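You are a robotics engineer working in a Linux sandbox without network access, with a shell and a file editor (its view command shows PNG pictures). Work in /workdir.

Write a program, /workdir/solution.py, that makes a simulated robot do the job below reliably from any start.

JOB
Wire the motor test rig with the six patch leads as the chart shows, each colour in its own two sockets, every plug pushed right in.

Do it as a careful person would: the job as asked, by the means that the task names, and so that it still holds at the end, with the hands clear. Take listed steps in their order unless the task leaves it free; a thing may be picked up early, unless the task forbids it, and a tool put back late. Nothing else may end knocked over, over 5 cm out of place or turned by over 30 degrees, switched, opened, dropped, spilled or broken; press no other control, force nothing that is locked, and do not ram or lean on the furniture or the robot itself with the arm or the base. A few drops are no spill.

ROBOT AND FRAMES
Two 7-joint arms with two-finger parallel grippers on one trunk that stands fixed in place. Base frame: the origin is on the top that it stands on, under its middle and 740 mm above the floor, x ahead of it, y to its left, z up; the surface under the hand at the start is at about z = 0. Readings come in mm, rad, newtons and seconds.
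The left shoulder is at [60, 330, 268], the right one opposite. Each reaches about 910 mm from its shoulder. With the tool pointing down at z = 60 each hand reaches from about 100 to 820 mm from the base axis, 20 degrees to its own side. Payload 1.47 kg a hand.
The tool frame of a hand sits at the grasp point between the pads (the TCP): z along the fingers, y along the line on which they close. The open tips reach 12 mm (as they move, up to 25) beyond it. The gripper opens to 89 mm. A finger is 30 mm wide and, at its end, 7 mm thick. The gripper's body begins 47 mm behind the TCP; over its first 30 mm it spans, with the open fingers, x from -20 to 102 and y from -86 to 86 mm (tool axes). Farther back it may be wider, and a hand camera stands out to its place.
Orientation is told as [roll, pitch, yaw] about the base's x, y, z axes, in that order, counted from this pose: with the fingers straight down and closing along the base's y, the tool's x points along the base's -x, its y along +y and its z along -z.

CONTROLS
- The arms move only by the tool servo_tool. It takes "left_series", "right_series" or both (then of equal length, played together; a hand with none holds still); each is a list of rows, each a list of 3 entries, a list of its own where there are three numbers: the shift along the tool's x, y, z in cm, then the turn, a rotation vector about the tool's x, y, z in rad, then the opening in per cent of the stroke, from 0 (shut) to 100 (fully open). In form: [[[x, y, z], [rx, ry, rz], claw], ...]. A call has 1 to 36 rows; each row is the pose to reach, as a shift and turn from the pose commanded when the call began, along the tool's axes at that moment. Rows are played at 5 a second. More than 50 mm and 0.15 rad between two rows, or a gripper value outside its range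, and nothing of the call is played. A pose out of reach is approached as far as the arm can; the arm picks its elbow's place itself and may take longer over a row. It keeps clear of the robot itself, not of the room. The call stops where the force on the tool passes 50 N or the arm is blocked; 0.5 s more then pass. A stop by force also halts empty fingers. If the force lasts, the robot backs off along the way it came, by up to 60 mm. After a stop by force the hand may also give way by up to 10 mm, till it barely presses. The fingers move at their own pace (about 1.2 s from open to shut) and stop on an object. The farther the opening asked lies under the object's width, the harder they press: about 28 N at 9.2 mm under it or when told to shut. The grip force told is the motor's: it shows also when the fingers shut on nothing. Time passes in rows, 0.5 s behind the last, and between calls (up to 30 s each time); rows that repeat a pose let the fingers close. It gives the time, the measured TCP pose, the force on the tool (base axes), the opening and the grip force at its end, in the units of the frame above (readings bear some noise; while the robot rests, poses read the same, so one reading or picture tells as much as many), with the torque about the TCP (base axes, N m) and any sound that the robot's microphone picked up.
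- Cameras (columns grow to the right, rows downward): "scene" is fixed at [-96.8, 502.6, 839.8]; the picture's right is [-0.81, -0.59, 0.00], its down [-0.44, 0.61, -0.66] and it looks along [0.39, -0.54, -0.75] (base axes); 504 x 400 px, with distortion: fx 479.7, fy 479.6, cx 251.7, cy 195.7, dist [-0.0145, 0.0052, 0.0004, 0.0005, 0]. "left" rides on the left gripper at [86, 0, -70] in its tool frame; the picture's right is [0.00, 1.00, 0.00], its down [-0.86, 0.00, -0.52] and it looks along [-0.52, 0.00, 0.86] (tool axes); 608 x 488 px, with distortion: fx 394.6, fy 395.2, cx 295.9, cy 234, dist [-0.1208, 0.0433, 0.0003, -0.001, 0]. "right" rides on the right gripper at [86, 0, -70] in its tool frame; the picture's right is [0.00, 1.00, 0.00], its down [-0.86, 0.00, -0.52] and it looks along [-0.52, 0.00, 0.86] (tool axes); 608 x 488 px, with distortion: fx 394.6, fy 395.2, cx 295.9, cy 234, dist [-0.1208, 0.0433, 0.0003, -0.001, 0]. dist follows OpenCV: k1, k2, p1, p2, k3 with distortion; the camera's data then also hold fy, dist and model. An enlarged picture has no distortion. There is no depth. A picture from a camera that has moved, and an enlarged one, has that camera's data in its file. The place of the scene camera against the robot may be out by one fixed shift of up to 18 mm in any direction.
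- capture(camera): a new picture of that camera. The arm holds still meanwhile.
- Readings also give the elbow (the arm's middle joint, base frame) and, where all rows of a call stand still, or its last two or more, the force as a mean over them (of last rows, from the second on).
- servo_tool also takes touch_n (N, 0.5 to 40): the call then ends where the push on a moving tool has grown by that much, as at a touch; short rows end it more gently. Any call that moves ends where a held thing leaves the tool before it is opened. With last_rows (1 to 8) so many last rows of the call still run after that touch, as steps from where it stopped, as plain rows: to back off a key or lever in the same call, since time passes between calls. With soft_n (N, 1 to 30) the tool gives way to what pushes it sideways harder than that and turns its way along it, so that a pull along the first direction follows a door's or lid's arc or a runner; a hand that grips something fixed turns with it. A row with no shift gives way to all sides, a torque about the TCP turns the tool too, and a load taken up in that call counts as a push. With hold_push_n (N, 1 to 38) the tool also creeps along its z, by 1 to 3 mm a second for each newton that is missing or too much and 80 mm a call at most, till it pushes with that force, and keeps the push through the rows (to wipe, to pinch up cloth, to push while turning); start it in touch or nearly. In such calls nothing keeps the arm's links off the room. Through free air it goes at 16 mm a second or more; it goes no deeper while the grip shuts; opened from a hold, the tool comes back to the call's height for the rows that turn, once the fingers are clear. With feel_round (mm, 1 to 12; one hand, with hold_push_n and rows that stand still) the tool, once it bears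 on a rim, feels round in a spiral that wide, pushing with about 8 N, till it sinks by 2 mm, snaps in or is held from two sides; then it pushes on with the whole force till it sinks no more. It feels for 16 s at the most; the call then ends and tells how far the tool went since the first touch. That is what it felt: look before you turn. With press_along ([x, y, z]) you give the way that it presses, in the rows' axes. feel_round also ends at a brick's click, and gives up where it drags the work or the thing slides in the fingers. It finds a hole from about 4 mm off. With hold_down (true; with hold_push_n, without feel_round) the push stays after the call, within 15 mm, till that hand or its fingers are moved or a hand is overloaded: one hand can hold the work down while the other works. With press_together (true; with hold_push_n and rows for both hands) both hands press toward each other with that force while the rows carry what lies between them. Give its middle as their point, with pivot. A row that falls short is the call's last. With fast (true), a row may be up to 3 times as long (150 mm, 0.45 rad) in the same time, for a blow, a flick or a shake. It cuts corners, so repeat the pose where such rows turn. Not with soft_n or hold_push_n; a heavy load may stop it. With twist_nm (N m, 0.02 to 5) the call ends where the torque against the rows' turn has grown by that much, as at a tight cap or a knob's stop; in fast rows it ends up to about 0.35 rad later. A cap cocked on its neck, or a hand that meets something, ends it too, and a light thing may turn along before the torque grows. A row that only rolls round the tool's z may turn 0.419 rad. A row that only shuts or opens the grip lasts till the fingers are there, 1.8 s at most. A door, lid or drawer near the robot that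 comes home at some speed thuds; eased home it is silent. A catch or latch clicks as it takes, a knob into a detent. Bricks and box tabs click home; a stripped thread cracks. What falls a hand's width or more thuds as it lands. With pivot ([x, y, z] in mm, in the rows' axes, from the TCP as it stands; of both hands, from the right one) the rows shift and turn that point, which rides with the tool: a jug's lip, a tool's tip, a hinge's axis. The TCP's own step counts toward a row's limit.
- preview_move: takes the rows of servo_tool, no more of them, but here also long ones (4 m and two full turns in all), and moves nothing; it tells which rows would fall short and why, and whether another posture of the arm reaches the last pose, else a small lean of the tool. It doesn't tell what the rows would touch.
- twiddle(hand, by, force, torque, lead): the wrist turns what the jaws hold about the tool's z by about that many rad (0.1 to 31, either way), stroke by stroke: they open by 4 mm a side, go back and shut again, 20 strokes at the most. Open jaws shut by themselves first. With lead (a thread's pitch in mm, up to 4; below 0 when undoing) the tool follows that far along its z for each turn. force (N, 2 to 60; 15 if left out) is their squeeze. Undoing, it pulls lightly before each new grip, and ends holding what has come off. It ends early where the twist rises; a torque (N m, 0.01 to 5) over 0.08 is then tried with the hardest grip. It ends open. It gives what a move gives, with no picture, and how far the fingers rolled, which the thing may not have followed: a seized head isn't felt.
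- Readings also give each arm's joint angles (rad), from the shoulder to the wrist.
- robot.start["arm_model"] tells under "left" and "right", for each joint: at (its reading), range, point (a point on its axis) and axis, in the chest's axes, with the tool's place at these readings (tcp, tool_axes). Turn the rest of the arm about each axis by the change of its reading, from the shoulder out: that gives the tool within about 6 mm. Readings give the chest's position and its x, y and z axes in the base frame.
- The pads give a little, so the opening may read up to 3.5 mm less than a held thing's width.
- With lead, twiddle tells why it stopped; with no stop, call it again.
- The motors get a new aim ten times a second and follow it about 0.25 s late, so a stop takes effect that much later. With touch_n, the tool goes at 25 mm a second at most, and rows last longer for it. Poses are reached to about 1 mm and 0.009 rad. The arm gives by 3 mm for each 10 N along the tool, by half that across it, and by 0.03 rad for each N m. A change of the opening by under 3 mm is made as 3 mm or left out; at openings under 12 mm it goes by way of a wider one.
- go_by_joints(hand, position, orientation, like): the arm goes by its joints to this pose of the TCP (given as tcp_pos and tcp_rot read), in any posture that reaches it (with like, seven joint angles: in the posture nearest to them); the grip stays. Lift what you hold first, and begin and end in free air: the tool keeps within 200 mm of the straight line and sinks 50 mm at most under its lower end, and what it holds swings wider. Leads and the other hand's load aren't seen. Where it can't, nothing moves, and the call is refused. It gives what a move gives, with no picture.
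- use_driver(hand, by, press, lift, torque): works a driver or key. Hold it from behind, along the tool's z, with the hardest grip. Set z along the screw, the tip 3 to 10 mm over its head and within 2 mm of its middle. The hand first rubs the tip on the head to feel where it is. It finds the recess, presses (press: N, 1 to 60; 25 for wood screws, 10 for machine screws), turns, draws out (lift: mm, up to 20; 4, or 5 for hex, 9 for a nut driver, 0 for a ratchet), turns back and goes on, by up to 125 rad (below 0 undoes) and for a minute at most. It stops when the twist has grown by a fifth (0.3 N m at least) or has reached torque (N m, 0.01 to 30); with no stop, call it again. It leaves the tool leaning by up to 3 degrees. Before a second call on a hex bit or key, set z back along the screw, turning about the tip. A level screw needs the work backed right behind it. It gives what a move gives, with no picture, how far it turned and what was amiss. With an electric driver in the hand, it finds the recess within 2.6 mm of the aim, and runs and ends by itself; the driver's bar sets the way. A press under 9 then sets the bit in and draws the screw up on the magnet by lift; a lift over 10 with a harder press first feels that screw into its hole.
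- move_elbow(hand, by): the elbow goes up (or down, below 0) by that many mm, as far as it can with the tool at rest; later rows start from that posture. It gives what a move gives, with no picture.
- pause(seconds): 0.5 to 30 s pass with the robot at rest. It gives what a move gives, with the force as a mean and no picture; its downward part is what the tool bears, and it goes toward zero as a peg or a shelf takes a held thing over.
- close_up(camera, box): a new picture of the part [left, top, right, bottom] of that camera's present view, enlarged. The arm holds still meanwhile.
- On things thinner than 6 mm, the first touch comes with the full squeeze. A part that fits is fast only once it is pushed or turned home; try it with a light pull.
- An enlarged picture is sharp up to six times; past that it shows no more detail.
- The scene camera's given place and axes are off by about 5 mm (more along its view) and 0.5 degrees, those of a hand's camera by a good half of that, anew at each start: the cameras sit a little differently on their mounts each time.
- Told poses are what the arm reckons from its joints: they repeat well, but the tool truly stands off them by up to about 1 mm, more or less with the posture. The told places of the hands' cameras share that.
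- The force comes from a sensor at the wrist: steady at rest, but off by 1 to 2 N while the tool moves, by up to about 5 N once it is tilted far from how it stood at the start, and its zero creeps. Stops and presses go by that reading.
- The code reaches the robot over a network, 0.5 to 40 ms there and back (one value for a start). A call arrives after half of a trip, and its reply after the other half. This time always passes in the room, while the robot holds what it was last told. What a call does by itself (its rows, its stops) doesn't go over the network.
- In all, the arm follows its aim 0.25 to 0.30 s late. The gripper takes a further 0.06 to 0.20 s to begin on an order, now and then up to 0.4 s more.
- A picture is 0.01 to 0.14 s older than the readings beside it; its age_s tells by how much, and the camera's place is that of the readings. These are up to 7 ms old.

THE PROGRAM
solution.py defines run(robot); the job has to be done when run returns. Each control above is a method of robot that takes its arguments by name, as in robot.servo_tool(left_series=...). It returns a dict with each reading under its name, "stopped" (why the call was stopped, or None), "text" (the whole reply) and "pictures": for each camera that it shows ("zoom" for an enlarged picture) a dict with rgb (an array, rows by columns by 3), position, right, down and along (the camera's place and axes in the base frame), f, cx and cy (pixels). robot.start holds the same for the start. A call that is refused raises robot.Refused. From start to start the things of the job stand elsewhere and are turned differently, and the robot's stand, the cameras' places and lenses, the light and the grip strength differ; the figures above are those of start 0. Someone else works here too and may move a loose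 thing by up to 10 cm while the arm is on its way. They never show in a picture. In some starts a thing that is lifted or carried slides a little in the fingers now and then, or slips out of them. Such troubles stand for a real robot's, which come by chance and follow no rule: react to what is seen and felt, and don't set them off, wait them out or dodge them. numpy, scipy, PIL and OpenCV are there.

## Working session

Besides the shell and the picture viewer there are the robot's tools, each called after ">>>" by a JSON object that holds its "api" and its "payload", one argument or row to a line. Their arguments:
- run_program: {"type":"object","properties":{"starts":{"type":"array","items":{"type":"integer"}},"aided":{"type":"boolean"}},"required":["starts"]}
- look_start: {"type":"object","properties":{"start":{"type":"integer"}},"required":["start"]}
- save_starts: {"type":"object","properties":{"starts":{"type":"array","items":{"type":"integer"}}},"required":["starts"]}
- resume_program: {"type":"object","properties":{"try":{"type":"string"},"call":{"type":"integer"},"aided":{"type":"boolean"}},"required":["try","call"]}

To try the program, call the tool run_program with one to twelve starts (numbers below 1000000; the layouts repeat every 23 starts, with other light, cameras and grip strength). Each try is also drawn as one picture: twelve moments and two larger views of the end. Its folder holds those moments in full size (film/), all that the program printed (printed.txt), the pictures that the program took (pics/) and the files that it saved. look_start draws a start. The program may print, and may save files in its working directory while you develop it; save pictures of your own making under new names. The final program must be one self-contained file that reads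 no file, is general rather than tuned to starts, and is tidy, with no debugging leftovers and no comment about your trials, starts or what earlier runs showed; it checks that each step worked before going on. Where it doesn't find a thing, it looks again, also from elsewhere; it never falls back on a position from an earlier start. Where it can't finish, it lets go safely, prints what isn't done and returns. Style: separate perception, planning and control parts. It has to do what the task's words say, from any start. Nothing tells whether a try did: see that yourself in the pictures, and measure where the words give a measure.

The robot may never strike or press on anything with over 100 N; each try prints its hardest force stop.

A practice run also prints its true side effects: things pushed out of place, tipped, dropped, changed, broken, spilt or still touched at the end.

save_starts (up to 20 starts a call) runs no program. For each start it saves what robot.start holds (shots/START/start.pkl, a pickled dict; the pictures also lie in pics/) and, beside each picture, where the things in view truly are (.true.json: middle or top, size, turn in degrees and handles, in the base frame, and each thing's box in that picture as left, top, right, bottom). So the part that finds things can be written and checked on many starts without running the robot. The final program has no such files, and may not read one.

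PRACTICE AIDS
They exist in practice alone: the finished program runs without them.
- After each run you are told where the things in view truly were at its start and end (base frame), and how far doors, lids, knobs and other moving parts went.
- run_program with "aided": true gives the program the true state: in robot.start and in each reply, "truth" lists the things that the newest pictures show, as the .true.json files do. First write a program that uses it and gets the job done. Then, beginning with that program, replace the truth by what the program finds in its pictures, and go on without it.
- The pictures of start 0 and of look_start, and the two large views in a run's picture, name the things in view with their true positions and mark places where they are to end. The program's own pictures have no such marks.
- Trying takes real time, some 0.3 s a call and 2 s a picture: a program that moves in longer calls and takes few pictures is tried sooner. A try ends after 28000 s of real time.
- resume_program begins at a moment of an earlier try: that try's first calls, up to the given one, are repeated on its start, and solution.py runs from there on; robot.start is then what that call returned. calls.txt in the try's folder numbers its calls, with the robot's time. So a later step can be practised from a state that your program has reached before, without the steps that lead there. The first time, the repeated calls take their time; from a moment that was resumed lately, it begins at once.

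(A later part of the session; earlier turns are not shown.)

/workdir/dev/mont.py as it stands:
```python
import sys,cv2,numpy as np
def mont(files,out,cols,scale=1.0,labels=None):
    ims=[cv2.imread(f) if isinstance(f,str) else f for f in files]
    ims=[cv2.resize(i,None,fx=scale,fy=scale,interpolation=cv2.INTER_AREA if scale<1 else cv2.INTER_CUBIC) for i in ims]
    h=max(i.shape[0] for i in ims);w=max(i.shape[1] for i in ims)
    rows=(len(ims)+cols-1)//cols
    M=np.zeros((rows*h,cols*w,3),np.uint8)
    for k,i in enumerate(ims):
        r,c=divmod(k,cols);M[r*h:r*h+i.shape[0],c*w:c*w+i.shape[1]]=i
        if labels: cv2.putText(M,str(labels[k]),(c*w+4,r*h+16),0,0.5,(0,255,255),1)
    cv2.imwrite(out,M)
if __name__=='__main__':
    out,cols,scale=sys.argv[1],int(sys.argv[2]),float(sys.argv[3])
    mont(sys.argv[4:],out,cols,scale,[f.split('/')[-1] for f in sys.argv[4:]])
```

>>> {"api": "run_program", "payload": {
  "starts": [0,6,12,14,20,3],
  "aided": true
}}

```text
start 0: the program ran to its end; ended at 154 s after 73 calls; force stops 0; side effects: none; picture: runs/030_start0/film.png
truly, at the start (base frame, mm): red patch lead middle [272.0, 312.0, 24.0]; red banana plug middle [373.0, 315.0, 26.0], turned -178.0 degrees; black patch lead middle [406.0, 225.0, 17.0]; black banana plug middle [314.0, 255.0, 26.0], turned -5.0 degrees; black banana plug middle [472.0, 203.0, 6.0], turned -103.0 degrees; white patch lead middle [330.0, 285.0, 24.0]; white banana plug middle [230.0, 289.0, 24.0], turned 0.0 degrees; white banana plug middle [430.0, 289.0, 24.0], turned 180.0 degrees; yellow patch lead middle [330.0, -323.0, 24.0]; yellow banana plug middle [230.0, -319.0, 24.0], turned 0.0 degrees; yellow banana plug middle [430.0, -319.0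, 24.0], turned 180.0 degrees; blue patch lead middle [356.0, -329.0, 26.0]; blue banana plug middle [304.0, -309.0, 26.0], turned 50.0 degrees; blue banana plug middle [351.0, -294.0, 26.0], turned -32.0 degrees; green patch lead middle [391.0, -347.0, 29.0]; green banana plug middle [293.0, -369.0, 27.0], turned 13.0 degrees
truly, at the end (base frame, mm): red patch lead middle [272.0, 312.0, 24.0]; red banana plug middle [175.0, 304.0, 9.0], turned 41.0 degrees; red banana plug middle [373.0, 315.0, 26.0], turned -178.0 degrees; black patch lead middle [406.0, 225.0, 17.0]; black banana plug middle [314.0, 255.0, 26.0], turned -5.0 degrees; black banana plug middle [472.0, 203.0, 6.0], turned -103.0 degrees; white patch lead middle [330.0, 285.0, 24.0]; white banana plug middle [230.0, 289.0, 24.0], turned 0.0 degrees; white banana plug middle [430.0, 289.0, 24.0], turned 180.0 degrees; yellow patch lead middle [330.0, -323.0, 24.0]; yellow banana plug middle [230.0, -319.0, 24.0], turned 0.0 degrees; yellow banana plug middle [430.0, -319.0, 24.0], turned 180.0 degrees; blue patch lead middle [356.0, -329.0, 26.0]; blue banana plug middle [304.0, -309.0, 26.0], turned 50.0 degrees; blue banana plug middle [351.0, -294.0, 26.0], turned -32.0 degrees; green patch lead middle [391.0, -347.0, 29.0]
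END 0 checked 0 sim 154 real 244 cpu 66

start 6: the program ran to its end; ended at 110 s after 63 calls; force stops 0; side effects: none; picture: runs/030_start6/film.png
truly, at the start (base frame, mm): red patch lead middle [335.0, 204.0, 29.0]; red banana plug middle [298.0, 205.0, 28.0], turned 92.0 degrees; red banana plug middle [351.0, 222.0, 29.0], turned 100.0 degrees; black patch lead middle [257.0, 139.0, 23.0]; black banana plug middle [161.0, 137.0, 7.0], turned 57.0 degrees; black banana plug middle [357.0, 128.0, 26.0], turned 176.0 degrees; white patch lead middle [255.0, 179.0, 23.0]; white banana plug middle [169.0, 176.0, 8.0], turned -56.0 degrees; white banana plug middle [355.0, 192.0, 28.0], turned -171.0 degrees; yellow patch lead middle [274.0, -404.0, 29.0]; yellow banana plug middle [190.0, -393.0, 7.0], turned -44.0 degrees; yellow banana plug middle [374.0, -400.0, 27.0], turned -175.0 degrees; blue patch lead middle [341.0, -426.0, 34.0]; blue banana plug middle [305.0, -415.0, 26.0], turned 22.0 degrees; blue banana plug middle [335.0, -384.0, 33.0], turned -134.0 degrees; green patch lead middle [267.0, -463.0, 30.0]
truly, at the end (base frame, mm): red patch lead middle [335.0, 204.0, 29.0]; red banana plug middle [298.0, 205.0, 28.0], turned 92.0 degrees; red banana plug middle [351.0, 222.0, 29.0], turned 100.0 degrees; black patch lead middle [257.0, 139.0, 23.0]; black banana plug middle [161.0, 137.0, 7.0], turned 57.0 degrees; black banana plug middle [357.0, 128.0, 26.0], turned 176.0 degrees; white patch lead middle [255.0, 179.0, 23.0]; white banana plug middle [355.0, 192.0, 28.0], turned -171.0 degrees; yellow patch lead middle [274.0, -404.0, 29.0]; yellow banana plug middle [190.0, -393.0, 7.0], turned -44.0 degrees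; yellow banana plug middle [374.0, -400.0, 27.0], turned -175.0 degrees; blue patch lead middle [341.0, -426.0, 34.0]; blue banana plug middle [305.0, -415.0, 26.0], turned 22.0 degrees; blue banana plug middle [335.0, -384.0, 33.0], turned -134.0 degrees; green patch lead middle [267.0, -463.0, 30.0]; green banana plug middle [177.0, -451.0, 7.0], turned -44.0 degrees
END 0 checked 0 sim 110 real 166 cpu 35

start 12: the program ran to its end; ended at 139 s after 75 calls; force stops 0; side effects: none; picture: runs/030_start12/film.png
truly, at the start (base frame, mm): red patch lead middle [280.0, 79.0, 24.0]; red banana plug middle [180.0, 83.0, 24.0], turned 0.0 degrees; red banana plug middle [380.0, 83.0, 24.0], turned 180.0 degrees; black patch lead middle [345.0, 11.0, 22.0]; black banana plug middle [264.0, 13.0, 26.0], turned 93.0 degrees; black banana plug middle [428.0, -37.0, 19.0], turned 112.0 degrees; white patch lead middle [413.0, 44.0, 19.0]; white banana plug middle [314.0, 58.0, 26.0], turned -12.0 degrees; white banana plug middle [486.0, 58.0, 6.0], turned -34.0 degrees; yellow patch lead middle [265.0, -649.0, 18.0]; yellow banana plug middle [211.0, -688.0, 6.0], turned -110.0 degrees; yellow banana plug middle [305.0, -586.0, 26.0], turned 9.0 degrees; blue patch lead middle [278.0, -557.0, 24.0]; blue banana plug middle [251.0, -557.0, 25.0], turned 120.0 degrees; blue banana plug middle [304.0, -542.0, 26.0], turned 8.0 degrees; green patch lead middle [182.0, -617.0, 23.0]
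truly, at the end (base frame, mm): red patch lead middle [280.0, 79.0, 24.0]; red banana plug middle [180.0, 83.0, 24.0], turned 0.0 degrees; red banana plug middle [380.0, 83.0, 24.0], turned 180.0 degrees; black patch lead middle [345.0, 11.0, 22.0]; black banana plug middle [264.0, 13.0, 26.0], turned 93.0 degrees; black banana plug middle [428.0, -37.0, 19.0], turned 112.0 degrees; white patch lead middle [413.0, 44.0, 19.0]; white banana plug middle [314.0, 58.0, 26.0], turned -12.0 degrees; white banana plug middle [486.0, 58.0, 6.0], turned -34.0 degrees; silver clock module middle [333.0, 191.0, 9.0], turned -90.0 degrees; purple timer chip middle [285.0, 197.0, 8.0], turned -90.0 degrees; brass thumb nut middle [381.0, 199.0, 11.0], turned -90.0 degrees; black memory chip middle [237.0, 197.0, 8.0], turned -90.0 degrees; chip tray middle [285.0, 235.0, 5.0], turned -90.0 degrees; blue relay middle [189.0, 197.0, 13.0], turned -90.0 degrees; white processor chip middle [333.0, 265.0, 8.0], turned -90.0 degrees
END 0 checked 0 sim 139 real 230 cpu 57

start 14: the program ran to its end; ended at 129 s after 71 calls; force stops 0; side effects: none; picture: runs/030_start14/film.png
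truly, at the start (base frame, mm): red patch lead middle [306.0, 3.0, 31.0]; red banana plug middle [297.0, 4.0, 32.0], turned 160.0 degrees; red banana plug middle [337.0, 33.0, 26.0], turned -150.0 degrees; black patch lead middle [218.0, -88.0, 3.0]; black banana plug middle [128.0, -92.0, 12.0], turned 49.0 degrees; black banana plug middle [317.0, -84.0, 15.0], turned -171.0 degrees; white patch lead middle [330.0, -15.0, 24.0]; white banana plug middle [230.0, -11.0, 24.0], turned 0.0 degrees; white banana plug middle [430.0, -11.0, 24.0], turned 180.0 degrees; yellow patch lead middle [330.0, -623.0, 24.0]; yellow banana plug middle [230.0, -619.0, 24.0], turned 0.0 degrees; yellow banana plug middle [430.0, -619.0, 24.0], turned 180.0 degrees; blue patch lead middle [122.0, -599.0, 11.0]; blue banana plug middle [44.0, -614.0, 10.0], turned -146.0 degrees; blue banana plug middle [218.0, -588.0, 25.0], turned -171.0 degrees; green patch lead middle [226.0, -669.0, 21.0]
truly, at the end (base frame, mm): red patch lead middle [306.0, 3.0, 31.0]; red banana plug middle [297.0, 4.0, 32.0], turned 160.0 degrees; black patch lead middle [218.0, -88.0, 3.0]; black banana plug middle [128.0, -92.0, 12.0], turned 49.0 degrees; black banana plug middle [317.0, -84.0, 15.0], turned -171.0 degrees; white patch lead middle [330.0, -15.0, 24.0]; white banana plug middle [230.0, -11.0, 24.0], turned 0.0 degrees; yellow patch lead middle [330.0, -623.0, 24.0]; yellow banana plug middle [430.0, -619.0, 24.0], turned 180.0 degrees; blue banana plug middle [44.0, -614.0, 10.0], turned -146.0 degrees; green patch lead middle [226.0, -669.0, 21.0]; green banana plug middle [326.0, -677.0, 27.0], turned 176.0 degrees; wiring chart middle [597.0, -333.0, 133.0], turned -85.0 degrees
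END 0 checked 0 sim 129 real 205 cpu 53

start 20: the program ran to its end; ended at 109 s after 65 calls; force stops 0; side effects: none; picture: runs/030_start20/film.png
truly, at the start (base frame, mm): red patch lead middle [222.0, 182.0, 23.0]; red banana plug middle [133.0, 160.0, 7.0], turned -1.0 degrees; red banana plug middle [320.0, 205.0, 22.0], turned -170.0 degrees; black patch lead middle [347.0, 75.0, 15.0]; black banana plug middle [266.0, 101.0, 25.0], turned -79.0 degrees; black banana plug middle [438.0, 94.0, 6.0], turned -98.0 degrees; white patch lead middle [198.0, 142.0, 23.0]; white banana plug middle [129.0, 119.0, 9.0], turned -140.0 degrees; white banana plug middle [296.0, 153.0, 26.0], turned 179.0 degrees; yellow patch lead middle [407.0, -438.0, 17.0]; yellow banana plug middle [327.0, -471.0, 28.0], turned 43.0 degrees; yellow banana plug middle [478.0, -471.0, 6.0], turned -165.0 degrees; blue patch lead middle [302.0, -495.0, 23.0]; blue banana plug middle [247.0, -468.0, 26.0], turned -79.0 degrees; blue banana plug middle [303.0, -444.0, 26.0], turned -15.0 degrees; green patch lead middle [286.0, -587.0, 4.0]
truly, at the end (base frame, mm): red patch lead middle [222.0, 182.0, 23.0]; red banana plug middle [133.0, 160.0, 7.0], turned -1.0 degrees; red banana plug middle [320.0, 205.0, 22.0], turned -170.0 degrees; black patch lead middle [347.0, 75.0, 15.0]; black banana plug middle [266.0, 101.0, 25.0], turned -79.0 degrees; black banana plug middle [438.0, 94.0, 6.0], turned -98.0 degrees; white patch lead middle [198.0, 142.0, 23.0]; white banana plug middle [129.0, 119.0, 9.0], turned -140.0 degrees; white banana plug middle [296.0, 153.0, 26.0], turned 179.0 degrees; yellow patch lead middle [407.0, -438.0, 17.0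]; yellow banana plug middle [327.0, -471.0, 28.0], turned 43.0 degrees; yellow banana plug middle [478.0, -471.0, 6.0], turned -165.0 degrees; blue patch lead middle [302.0, -495.0, 23.0]; blue banana plug middle [247.0, -468.0, 26.0], turned -79.0 degrees; blue banana plug middle [303.0, -444.0, 26.0], turned -15.0 degrees; green patch lead middle [286.0, -587.0, 4.0]
END 0 checked 0 sim 109 real 169 cpu 30

start 3: the program ran to its end; ended at 112 s after 65 calls; force stops 0; side effects: none; picture: runs/030_start3/film.png
truly, at the start (base frame, mm): red patch lead middle [330.0, 279.0, 24.0]; red banana plug middle [230.0, 283.0, 24.0], turned 0.0 degrees; red banana plug middle [430.0, 283.0, 24.0], turned 180.0 degrees; black patch lead middle [390.0, 198.0, 19.0]; black banana plug middle [315.0, 212.0, 26.0], turned 85.0 degrees; black banana plug middle [475.0, 162.0, 6.0], turned 145.0 degrees; white patch lead middle [268.0, 225.0, 29.0]; white banana plug middle [180.0, 235.0, 10.0], turned 102.0 degrees; white banana plug middle [368.0, 217.0, 27.0], turned 177.0 degrees; yellow patch lead middle [253.0, -355.0, 24.0]; yellow banana plug middle [161.0, -328.0, 8.0], turned -68.0 degrees; yellow banana plug middle [351.0, -348.0, 26.0], turned -163.0 degrees; blue patch lead middle [297.0, -365.0, 27.0]; blue banana plug middle [247.0, -395.0, 26.0], turned -150.0 degrees; blue banana plug middle [347.0, -335.0, 35.0], turned 7.0 degrees; green patch lead middle [436.0, -401.0, 21.0]
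truly, at the end (base frame, mm): red patch lead middle [330.0, 279.0, 24.0]; red banana plug middle [230.0, 283.0, 24.0], turned 0.0 degrees; red banana plug middle [430.0, 283.0, 24.0], turned 180.0 degrees; black patch lead middle [390.0, 198.0, 19.0]; black banana plug middle [315.0, 212.0, 26.0], turned 85.0 degrees; black banana plug middle [475.0, 162.0, 6.0], turned 145.0 degrees; white patch lead middle [268.0, 225.0, 29.0]; white banana plug middle [180.0, 235.0, 10.0], turned 102.0 degrees; white banana plug middle [368.0, 217.0, 27.0], turned 177.0 degrees; yellow patch lead middle [253.0, -355.0, 24.0]; yellow banana plug middle [161.0, -328.0, 8.0], turned -68.0 degrees; yellow banana plug middle [351.0, -348.0, 26.0], turned -163.0 degrees; blue patch lead middle [297.0, -365.0, 27.0]; blue banana plug middle [247.0, -395.0, 26.0], turned -150.0 degrees; blue banana plug middle [347.0, -335.0, 35.0], turned 7.0 degrees; green patch lead middle [436.0, -401.0, 21.0]
END 0 checked 0 sim 112 real 169 cpu 38
```

```bash
cd /workdir; tail -30 runs/030_start0/dbg.txt; ls dev src; wc -l src/*.py dev/*.py
```

```text
swing off by 0.23 [ 1.38  -0.001 -0.367  2.065  0.097  1.082  1.995] [ 1.148  0.002 -0.134  2.065  0.098  1.08   1.997]
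[47 80s] calib [329.67 -15.17  -0.  ] 0.2 [10, 10, 5, 7, 11, 8, 10, 9, 10, 12, 12, 9, 6, 12] 
[66 141s] search red (-154,313,6)0.83 (48,326,25)0.76 | black (-19,265,26)0.76 (136,224,8)0.70 | white (106,304,22)0.79 (17,153,45)0.56 | yellow (-105,-306,23)0.71 (107,-307,23)0.70 | blue (-24,-300,25)0.79 (14,-281,25)0.77 | green (-39,-360,24)0.75 (147,-321,6)0.70 ['black>red', 'white>black', 'white>green', 'black>green', 'black>blue', 'green>blue', 'blue>yellow', 'black>white'] 
[73 154s] measure red d001 at [ 47.6 325.5  28. ] tilt 76 boot -0 score 0.79
solution.py", line 2493, in wire
    if not self.step():
           ~~~~~~~~~^^
  File "solution.py", line 2564, in limited
    return adv() if r.clock()<LIMIT else False
           ~~~^^
  File "solution.py", line 2483, in step
    self.advance(colour)
    ~~~~~~~~~~~~^^^^^^^^
  File "solution.py", line 2454, in advance
    carry = self.plan_insertion(colour, *measured[-1]) if plug.score > SURE_SCORE - 0.05 else None
            ~~~~~~~~~~~~~~~~~~~^^^^^^^^^^^^^^^^^^^^^^^
  File "solution.py", line 2555, in _p
    _dump('plan',(s,a)); c=_pi(s,*a); debug('plan','-' if c is None else round(c.cost,1)); return c
    ~~~~~^^^^^^^^^^^^^^
  File "solution.py", line 2531, in _dump
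    with open(f'{name}{len(_R[0].log)-1:04d}.pkl','wb') as f: _P(f).dump(obj)
                                                              ~~~~~~~~~~^^^^^
AttributeError: Can't get local object 'run.<locals>.limited'

END 0 checked 0 sim 154 real 244 cpu 66
dev:
base.py
cal9.pkl
dbg.py
e1.py
e10.py
e11.py
e12.py
e13.py
e14.py
e15.py
e16.py
e17.py
e18.py
e19.py
e2.py
e3.py
e4.py
e5.py
e6.py
e7.py
e8.py
e9.py
kin.py
layouts.pkl
lim.py
main.py
mk.sh
mont.py
old_fit_held.py
rec.py
rigs.pkl
show.py
show.sh
t.py
t2.py
x.py
y.py

src:
a_head.py
a_station.py
b_view.py
c_rig.py
d_plug.py
e_leads.py
e_tangle.py
f_chart.py
g_arm.py
h_moves.py
i_grasp.py
j_carry.py
k_control.py
l_cell.py
m_lookout.py
n_handwork.py
o_job.py
   111 src/a_head.py
    51 src/a_station.py
    52 src/b_view.py
   137 src/c_rig.py
   261 src/d_plug.py
   207 src/e_leads.py
    81 src/e_tangle.py
    82 src/f_chart.py
   196 src/g_arm.py
   101 src/h_moves.py
   136 src/i_grasp.py
   266 src/j_carry.py
   117 src/k_control.py
   125 src/l_cell.py
   126 src/m_lookout.py
   140 src/n_handwork.py
   309 src/o_job.py
    56 dev/base.py
    67 dev/dbg.py
    28 dev/e1.py
    48 dev/e10.py
     9 dev/e11.py
    28 dev/e12.py
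    34 dev/e13.py
    26 dev/e14.py
    23 dev/e15.py
    17 dev/e16.py
    22 dev/e17.py
    24 dev/e18.py
     9 dev/e19.py
    25 dev/e2.py
    21 dev/e3.py
    28 dev/e4.py
    34 dev/e5.py
    20 dev/e6.py
    28 dev/e7.py
    20 dev/e8.py
    18 dev/e9.py
    26 dev/kin.py
     2 dev/lim.py
    47 dev/main.py
    14 dev/mont.py
    14 dev/old_fit_held.py
    24 dev/rec.py
    18 dev/show.py
    18 dev/t.py
    25 dev/t2.py
     9 dev/x.py
    39 dev/y.py
  3319 total
```

```bash
cd /workdir; cat dev/main.py dev/rec.py dev/mk.sh dev/lim.py; cat dev/dbg.py
```

```text
import traceback, sys, types, io, os
_sol=sys.modules['sol']=types.ModuleType('sol')
for _k,_v in list(globals().items()):
    if isinstance(_v,type) and _v.__module__==Plug.__module__ and _v is not Plug: _v.__module__='sol'; setattr(_sol,_k,_v)
Plug.__module__='sol'; _sol.Plug=Plug
class _P(pickle.Pickler):
    def persistent_id(s,o): return 'robot' if isinstance(o,(Recorder,View)) else None
def _dump(name,obj):
    with open(f'{name}{len(_R[0].log)-1:04d}.pkl','wb') as f: _P(f).dump(obj)
_R=[None]; _n=[0]; _out=open('dbg.txt','w')
def print(*a,**k): _out.write(' '.join(map(str,a))+'\n'); _out.flush()
def debug(*a, plug=None, views=(), rig=None, dump=None):
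    r=_R[0]; extra=''
    if dump is not None: _dump(a[0],dump)
    if plug is None and len(views):
        _n[0]+=1; cv2.imwrite(f'd{_n[0]:03d}_{a[0]}.jpg',cv2.resize(views[0].rgb[...,::-1],(400,320),interpolation=cv2.INTER_AREA)); extra=f'd{_n[0]:03d}'
    if plug is not None:
        _n[0]+=1; ims=[]
        for v in views:
            im=v.rgb[...,::-1].copy(); _,uv,n,l,parts=PlugFitter.outline(PlugFitter.__new__(PlugFitter),v,plug.origin[None],plug.frame[None],1.0)
            for p,w in zip(uv[0],l[0]):
                if w>0: cv2.circle(im,(int(round(p[0])),int(round(p[1]))),2,(0,255,0),-1)
            ims.append(cv2.resize(im,(400,320),interpolation=cv2.INTER_AREA))
        cv2.imwrite(f'd{_n[0]:03d}_{a[0]}.jpg',np.hstack(ims))
        extra=f"d{_n[0]:03d} at {rig.to_local(plug.origin).round(1)} tilt {np.degrees(plug.tilt):.0f} boot {np.degrees(np.arcsin(plug.boot[2])):.0f} score {plug.score:.2f}"
    print(f"[{len(r.log)-1} {r.clock():.0f}s]",*[np.round(x,2) if isinstance(x,np.ndarray) else x for x in a],extra)
Recorder.clock=lambda s: next(e[2]['clock'] for e in s.log[::-1] if not isinstance(e[2],str) and 'clock' in e[2])
_enl=Arms.enlarged
def _e(s,*a): s.last_view=_enl(s,*a); return s.last_view
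Arms.enlarged=_e
_pi=Job.plan_insertion
def _p(s,*a):
    _dump('plan',(s,a)); c=_pi(s,*a); debug('plan','-' if c is None else round(c.cost,1)); return c
Job.plan_insertion=_p
def run(robot):
    r=_R[0]=Recorder(robot); job=None; t0=time.time()
    try:
        job=Job(r); job.prepare()
        pickle.dump((job.cell.rig.place,{h:c.errors for h,c in job.arms.calibrations.items()}),open('cal2.pkl','wb'))
        adv=job.step
        def limited():
            return adv() if r.clock()<LIMIT else False
        job.step=limited; job.wire()
        for h in HANDS: job.cell.park(h)
    except BaseException: print(traceback.format_exc()[-900:])
    end=f'END {len(job.seated) if job else None} checked {len(job.checked) if job else None} sim {round(r.clock())} real {round(time.time()-t0)} cpu {round(time.process_time())}'
    print(end); sys.stdout.write(end+'\n'); r.save()

import pickle, time
np.set_printoptions(precision=3, suppress=True, linewidth=200)
class Recorder:
    """Logs every call without the pixels."""
    def __init__(s, robot):
        s.robot, s.start, s.Refused, s.log = robot, robot.start, robot.Refused, []
        s.note('start', {}, robot.start)
    def note(s, name, kw, o):
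        e = {k: v for k, v in o.items() if k not in ('pictures',)}
        e['pictures'] = {c: {k: v for k, v in p.items() if k != 'rgb'} for c, p in o.get('pictures', {}).items()}
        s.log.append((name, kw, e)); s.last = o
    def save(s): pickle.dump(s.log, open('log.pkl', 'wb'))
    def __getattr__(s, name):
        def call(**kw):
            try: o = getattr(s.robot, name)(**kw)
            except s.Refused as r:
                print('REFUSED', name, r); s.log.append((name, kw, str(r))); raise
            s.note(name, kw, o)
            if name == 'go_by_joints':
                d = np.abs(np.array(o[kw['hand'] + '_joint angles']) - kw['like']).max()
                if d > 0.2: print('swing off by', round(d, 2), np.array(kw['like']), np.array(o[kw['hand'] + '_joint angles']))
            return o
        return call
#!/bin/bash
cd /workdir; cat src/*.py dev/rec.py "$@" > solution.py; python3 -m py_compile solution.py && echo built
LIMIT=1000
VERBOSE=False
import pickle,glob,time,sys,os
sys.path.insert(0,'/workdir/dev')
from mont import mont
for _f in sorted(glob.glob('/workdir/src/*.py')): exec(compile(open(_f).read(),_f,'exec'))
np.set_printoptions(precision=2,suppress=True,linewidth=200)
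def draw_plug(view,plug,im=None,col=(0,255,0)):
    im=view.rgb[...,::-1].copy() if im is None else im
    _,uv,n,l,parts=PlugFitter.outline(PlugFitter.__new__(PlugFitter),view,plug.origin[None],plug.frame[None],1.0)
    for p,w in zip(uv[0],l[0]):
        if w>0: cv2.circle(im,(int(round(p[0])),int(round(p[1]))),1,col,-1)
    return im
def load_run(d):
    """The recorder's log with the pixels put back (lazily)."""
    log=pickle.load(open(d+'/log.pkl','rb')); files=sorted(f for f in glob.glob(d+'/pics/*.png') if not f.split('/')[-1].startswith('000_'))
    k=0
    for name,kw,o in log:
        if isinstance(o,str): continue
        for c,p in o['pictures'].items():
            if name=='start': p['file']=f'{d}/pics/000_{c}.png'
            elif k<len(files): p['file']=files[k]; k+=1
    return log
def pic(entry):
    p=dict(list(entry[2]['pictures'].values())[0]); p['rgb']=cv2.imread(p['file'])[...,::-1].copy(); return p
def run_views(d):
    """Calibrated views of a recorded run: rig, {log index: View}, log."""
    log=load_run(d); K={h:Kinematics(log[0][2],h) for h in HANDS}; q={}; at={}
    for i,e in enumerate(log):
        if isinstance(e[2],str): continue
        for h in HANDS:
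            if h+'_joint angles' in e[2]: q[h]=np.array(e[2][h+'_joint angles'])
        if e[0] in('capture','close_up') and e[1]['camera'] in HANDS: at[i]=(e[1]['camera'],q[e[1]['camera']])
    if not os.path.exists(d+'/cal2.pkl'):
        place=pickle.load(open(d+'/cal.pkl','rb'))[0]; rig=Rig(*place); looks=[]
        for i,(h,j) in at.items():
            if log[i][0]=='capture':
                p=pic(log[i]); seen=sight_sockets(View(p),rig)
                if len(seen)>=5: looks.append((h,j,p,seen))
        rig,cal,mis=calibrate(looks,rig,K); pickle.dump((rig.place,{h:c.errors for h,c in cal.items()}),open(d+'/cal2.pkl','wb')); print(d,rig.place,round(mis,2),len(looks))
    place,err=pickle.load(open(d+'/cal2.pkl','rb')); cal={h:Calibration(K[h],err[h]) for h in HANDS}
    def view(i): v=cal[at[i][0]].view(pic(log[i]),at[i][1]); v.hand,v.joints=at[i]; return v
    return Rig(*place),view,log
def run_room(d):
    rig,view,log=run_views(d); K={h:Kinematics(log[0][2],h) for h in HANDS}; room=Room(rig,K,{h:np.array(log[0][2][h+'_joint angles']) for h in HANDS})
    marks=pickle.load(open(d+'/cal.pkl','rb'))[2]
    room.chart=locate_chart(view([m for m in marks if m[1]=='chart'][0][0]),rig)[0]
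    return room,view,log,marks
def tcentre(p): return p.origin+4*p.boot+5*p.pin
import types
sys.modules['sol']=types.ModuleType('sol'); sys.modules['sol'].__dict__.update(globals())
def debug(*a,**k): pass
def plain_room(xy,d='/workdir/runs/029_start12'):
    st=pickle.load(open(d+'/log.pkl','rb'))[0][2]; K={h:Kinematics(st,h) for h in HANDS}
    room=Room(Rig(xy[0],xy[1],0),K,{h:np.array(st[h+'_joint angles']) for h in HANDS})
    room.chart=Chart(room.rig.to_base([147.,0,0]),0)
    for h in HANDS:
        j,c=parking_choices(room,h); room.joints[h]=j[c.argmin()]
    return room
LAYOUTS=[(330,-15),(330,-65),(330,-115),(280,-115),(280,-165),(330,-215),(280,-265),(330,-315)]
WIRING={'red':('+12 V','IN'),'black':('0 V','GROUND'),'white':('PULSE','SPEED'),'yellow':('POWER','OUT'),'blue':('OUT A','PLUS'),'green':('OUT B','MINUS')}
def fake_job(xy):
    room=plain_room(xy); cell=Cell.__new__(Cell); cell.room=room; cell.parked=set(HANDS); cell.rng=np.random.default_rng(0)
    cell.arms=types.SimpleNamespace(kinematics=room.kinematics,joints=room.joints)
    j=Job.__new__(Job); j.cell=cell; j.arms=cell.arms; j.wiring=WIRING; j.lookout=Lookout(cell); j.seated={}; j.standing={}; j.failed_grasps=[]; j.failed_landings=[]; j.tries=dict.fromkeys(COLOURS,0)
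    return j
class _U(pickle.Unpickler):
    def persistent_load(s,p): return None
def undump(f): return _U(open(f,'rb')).load()
```

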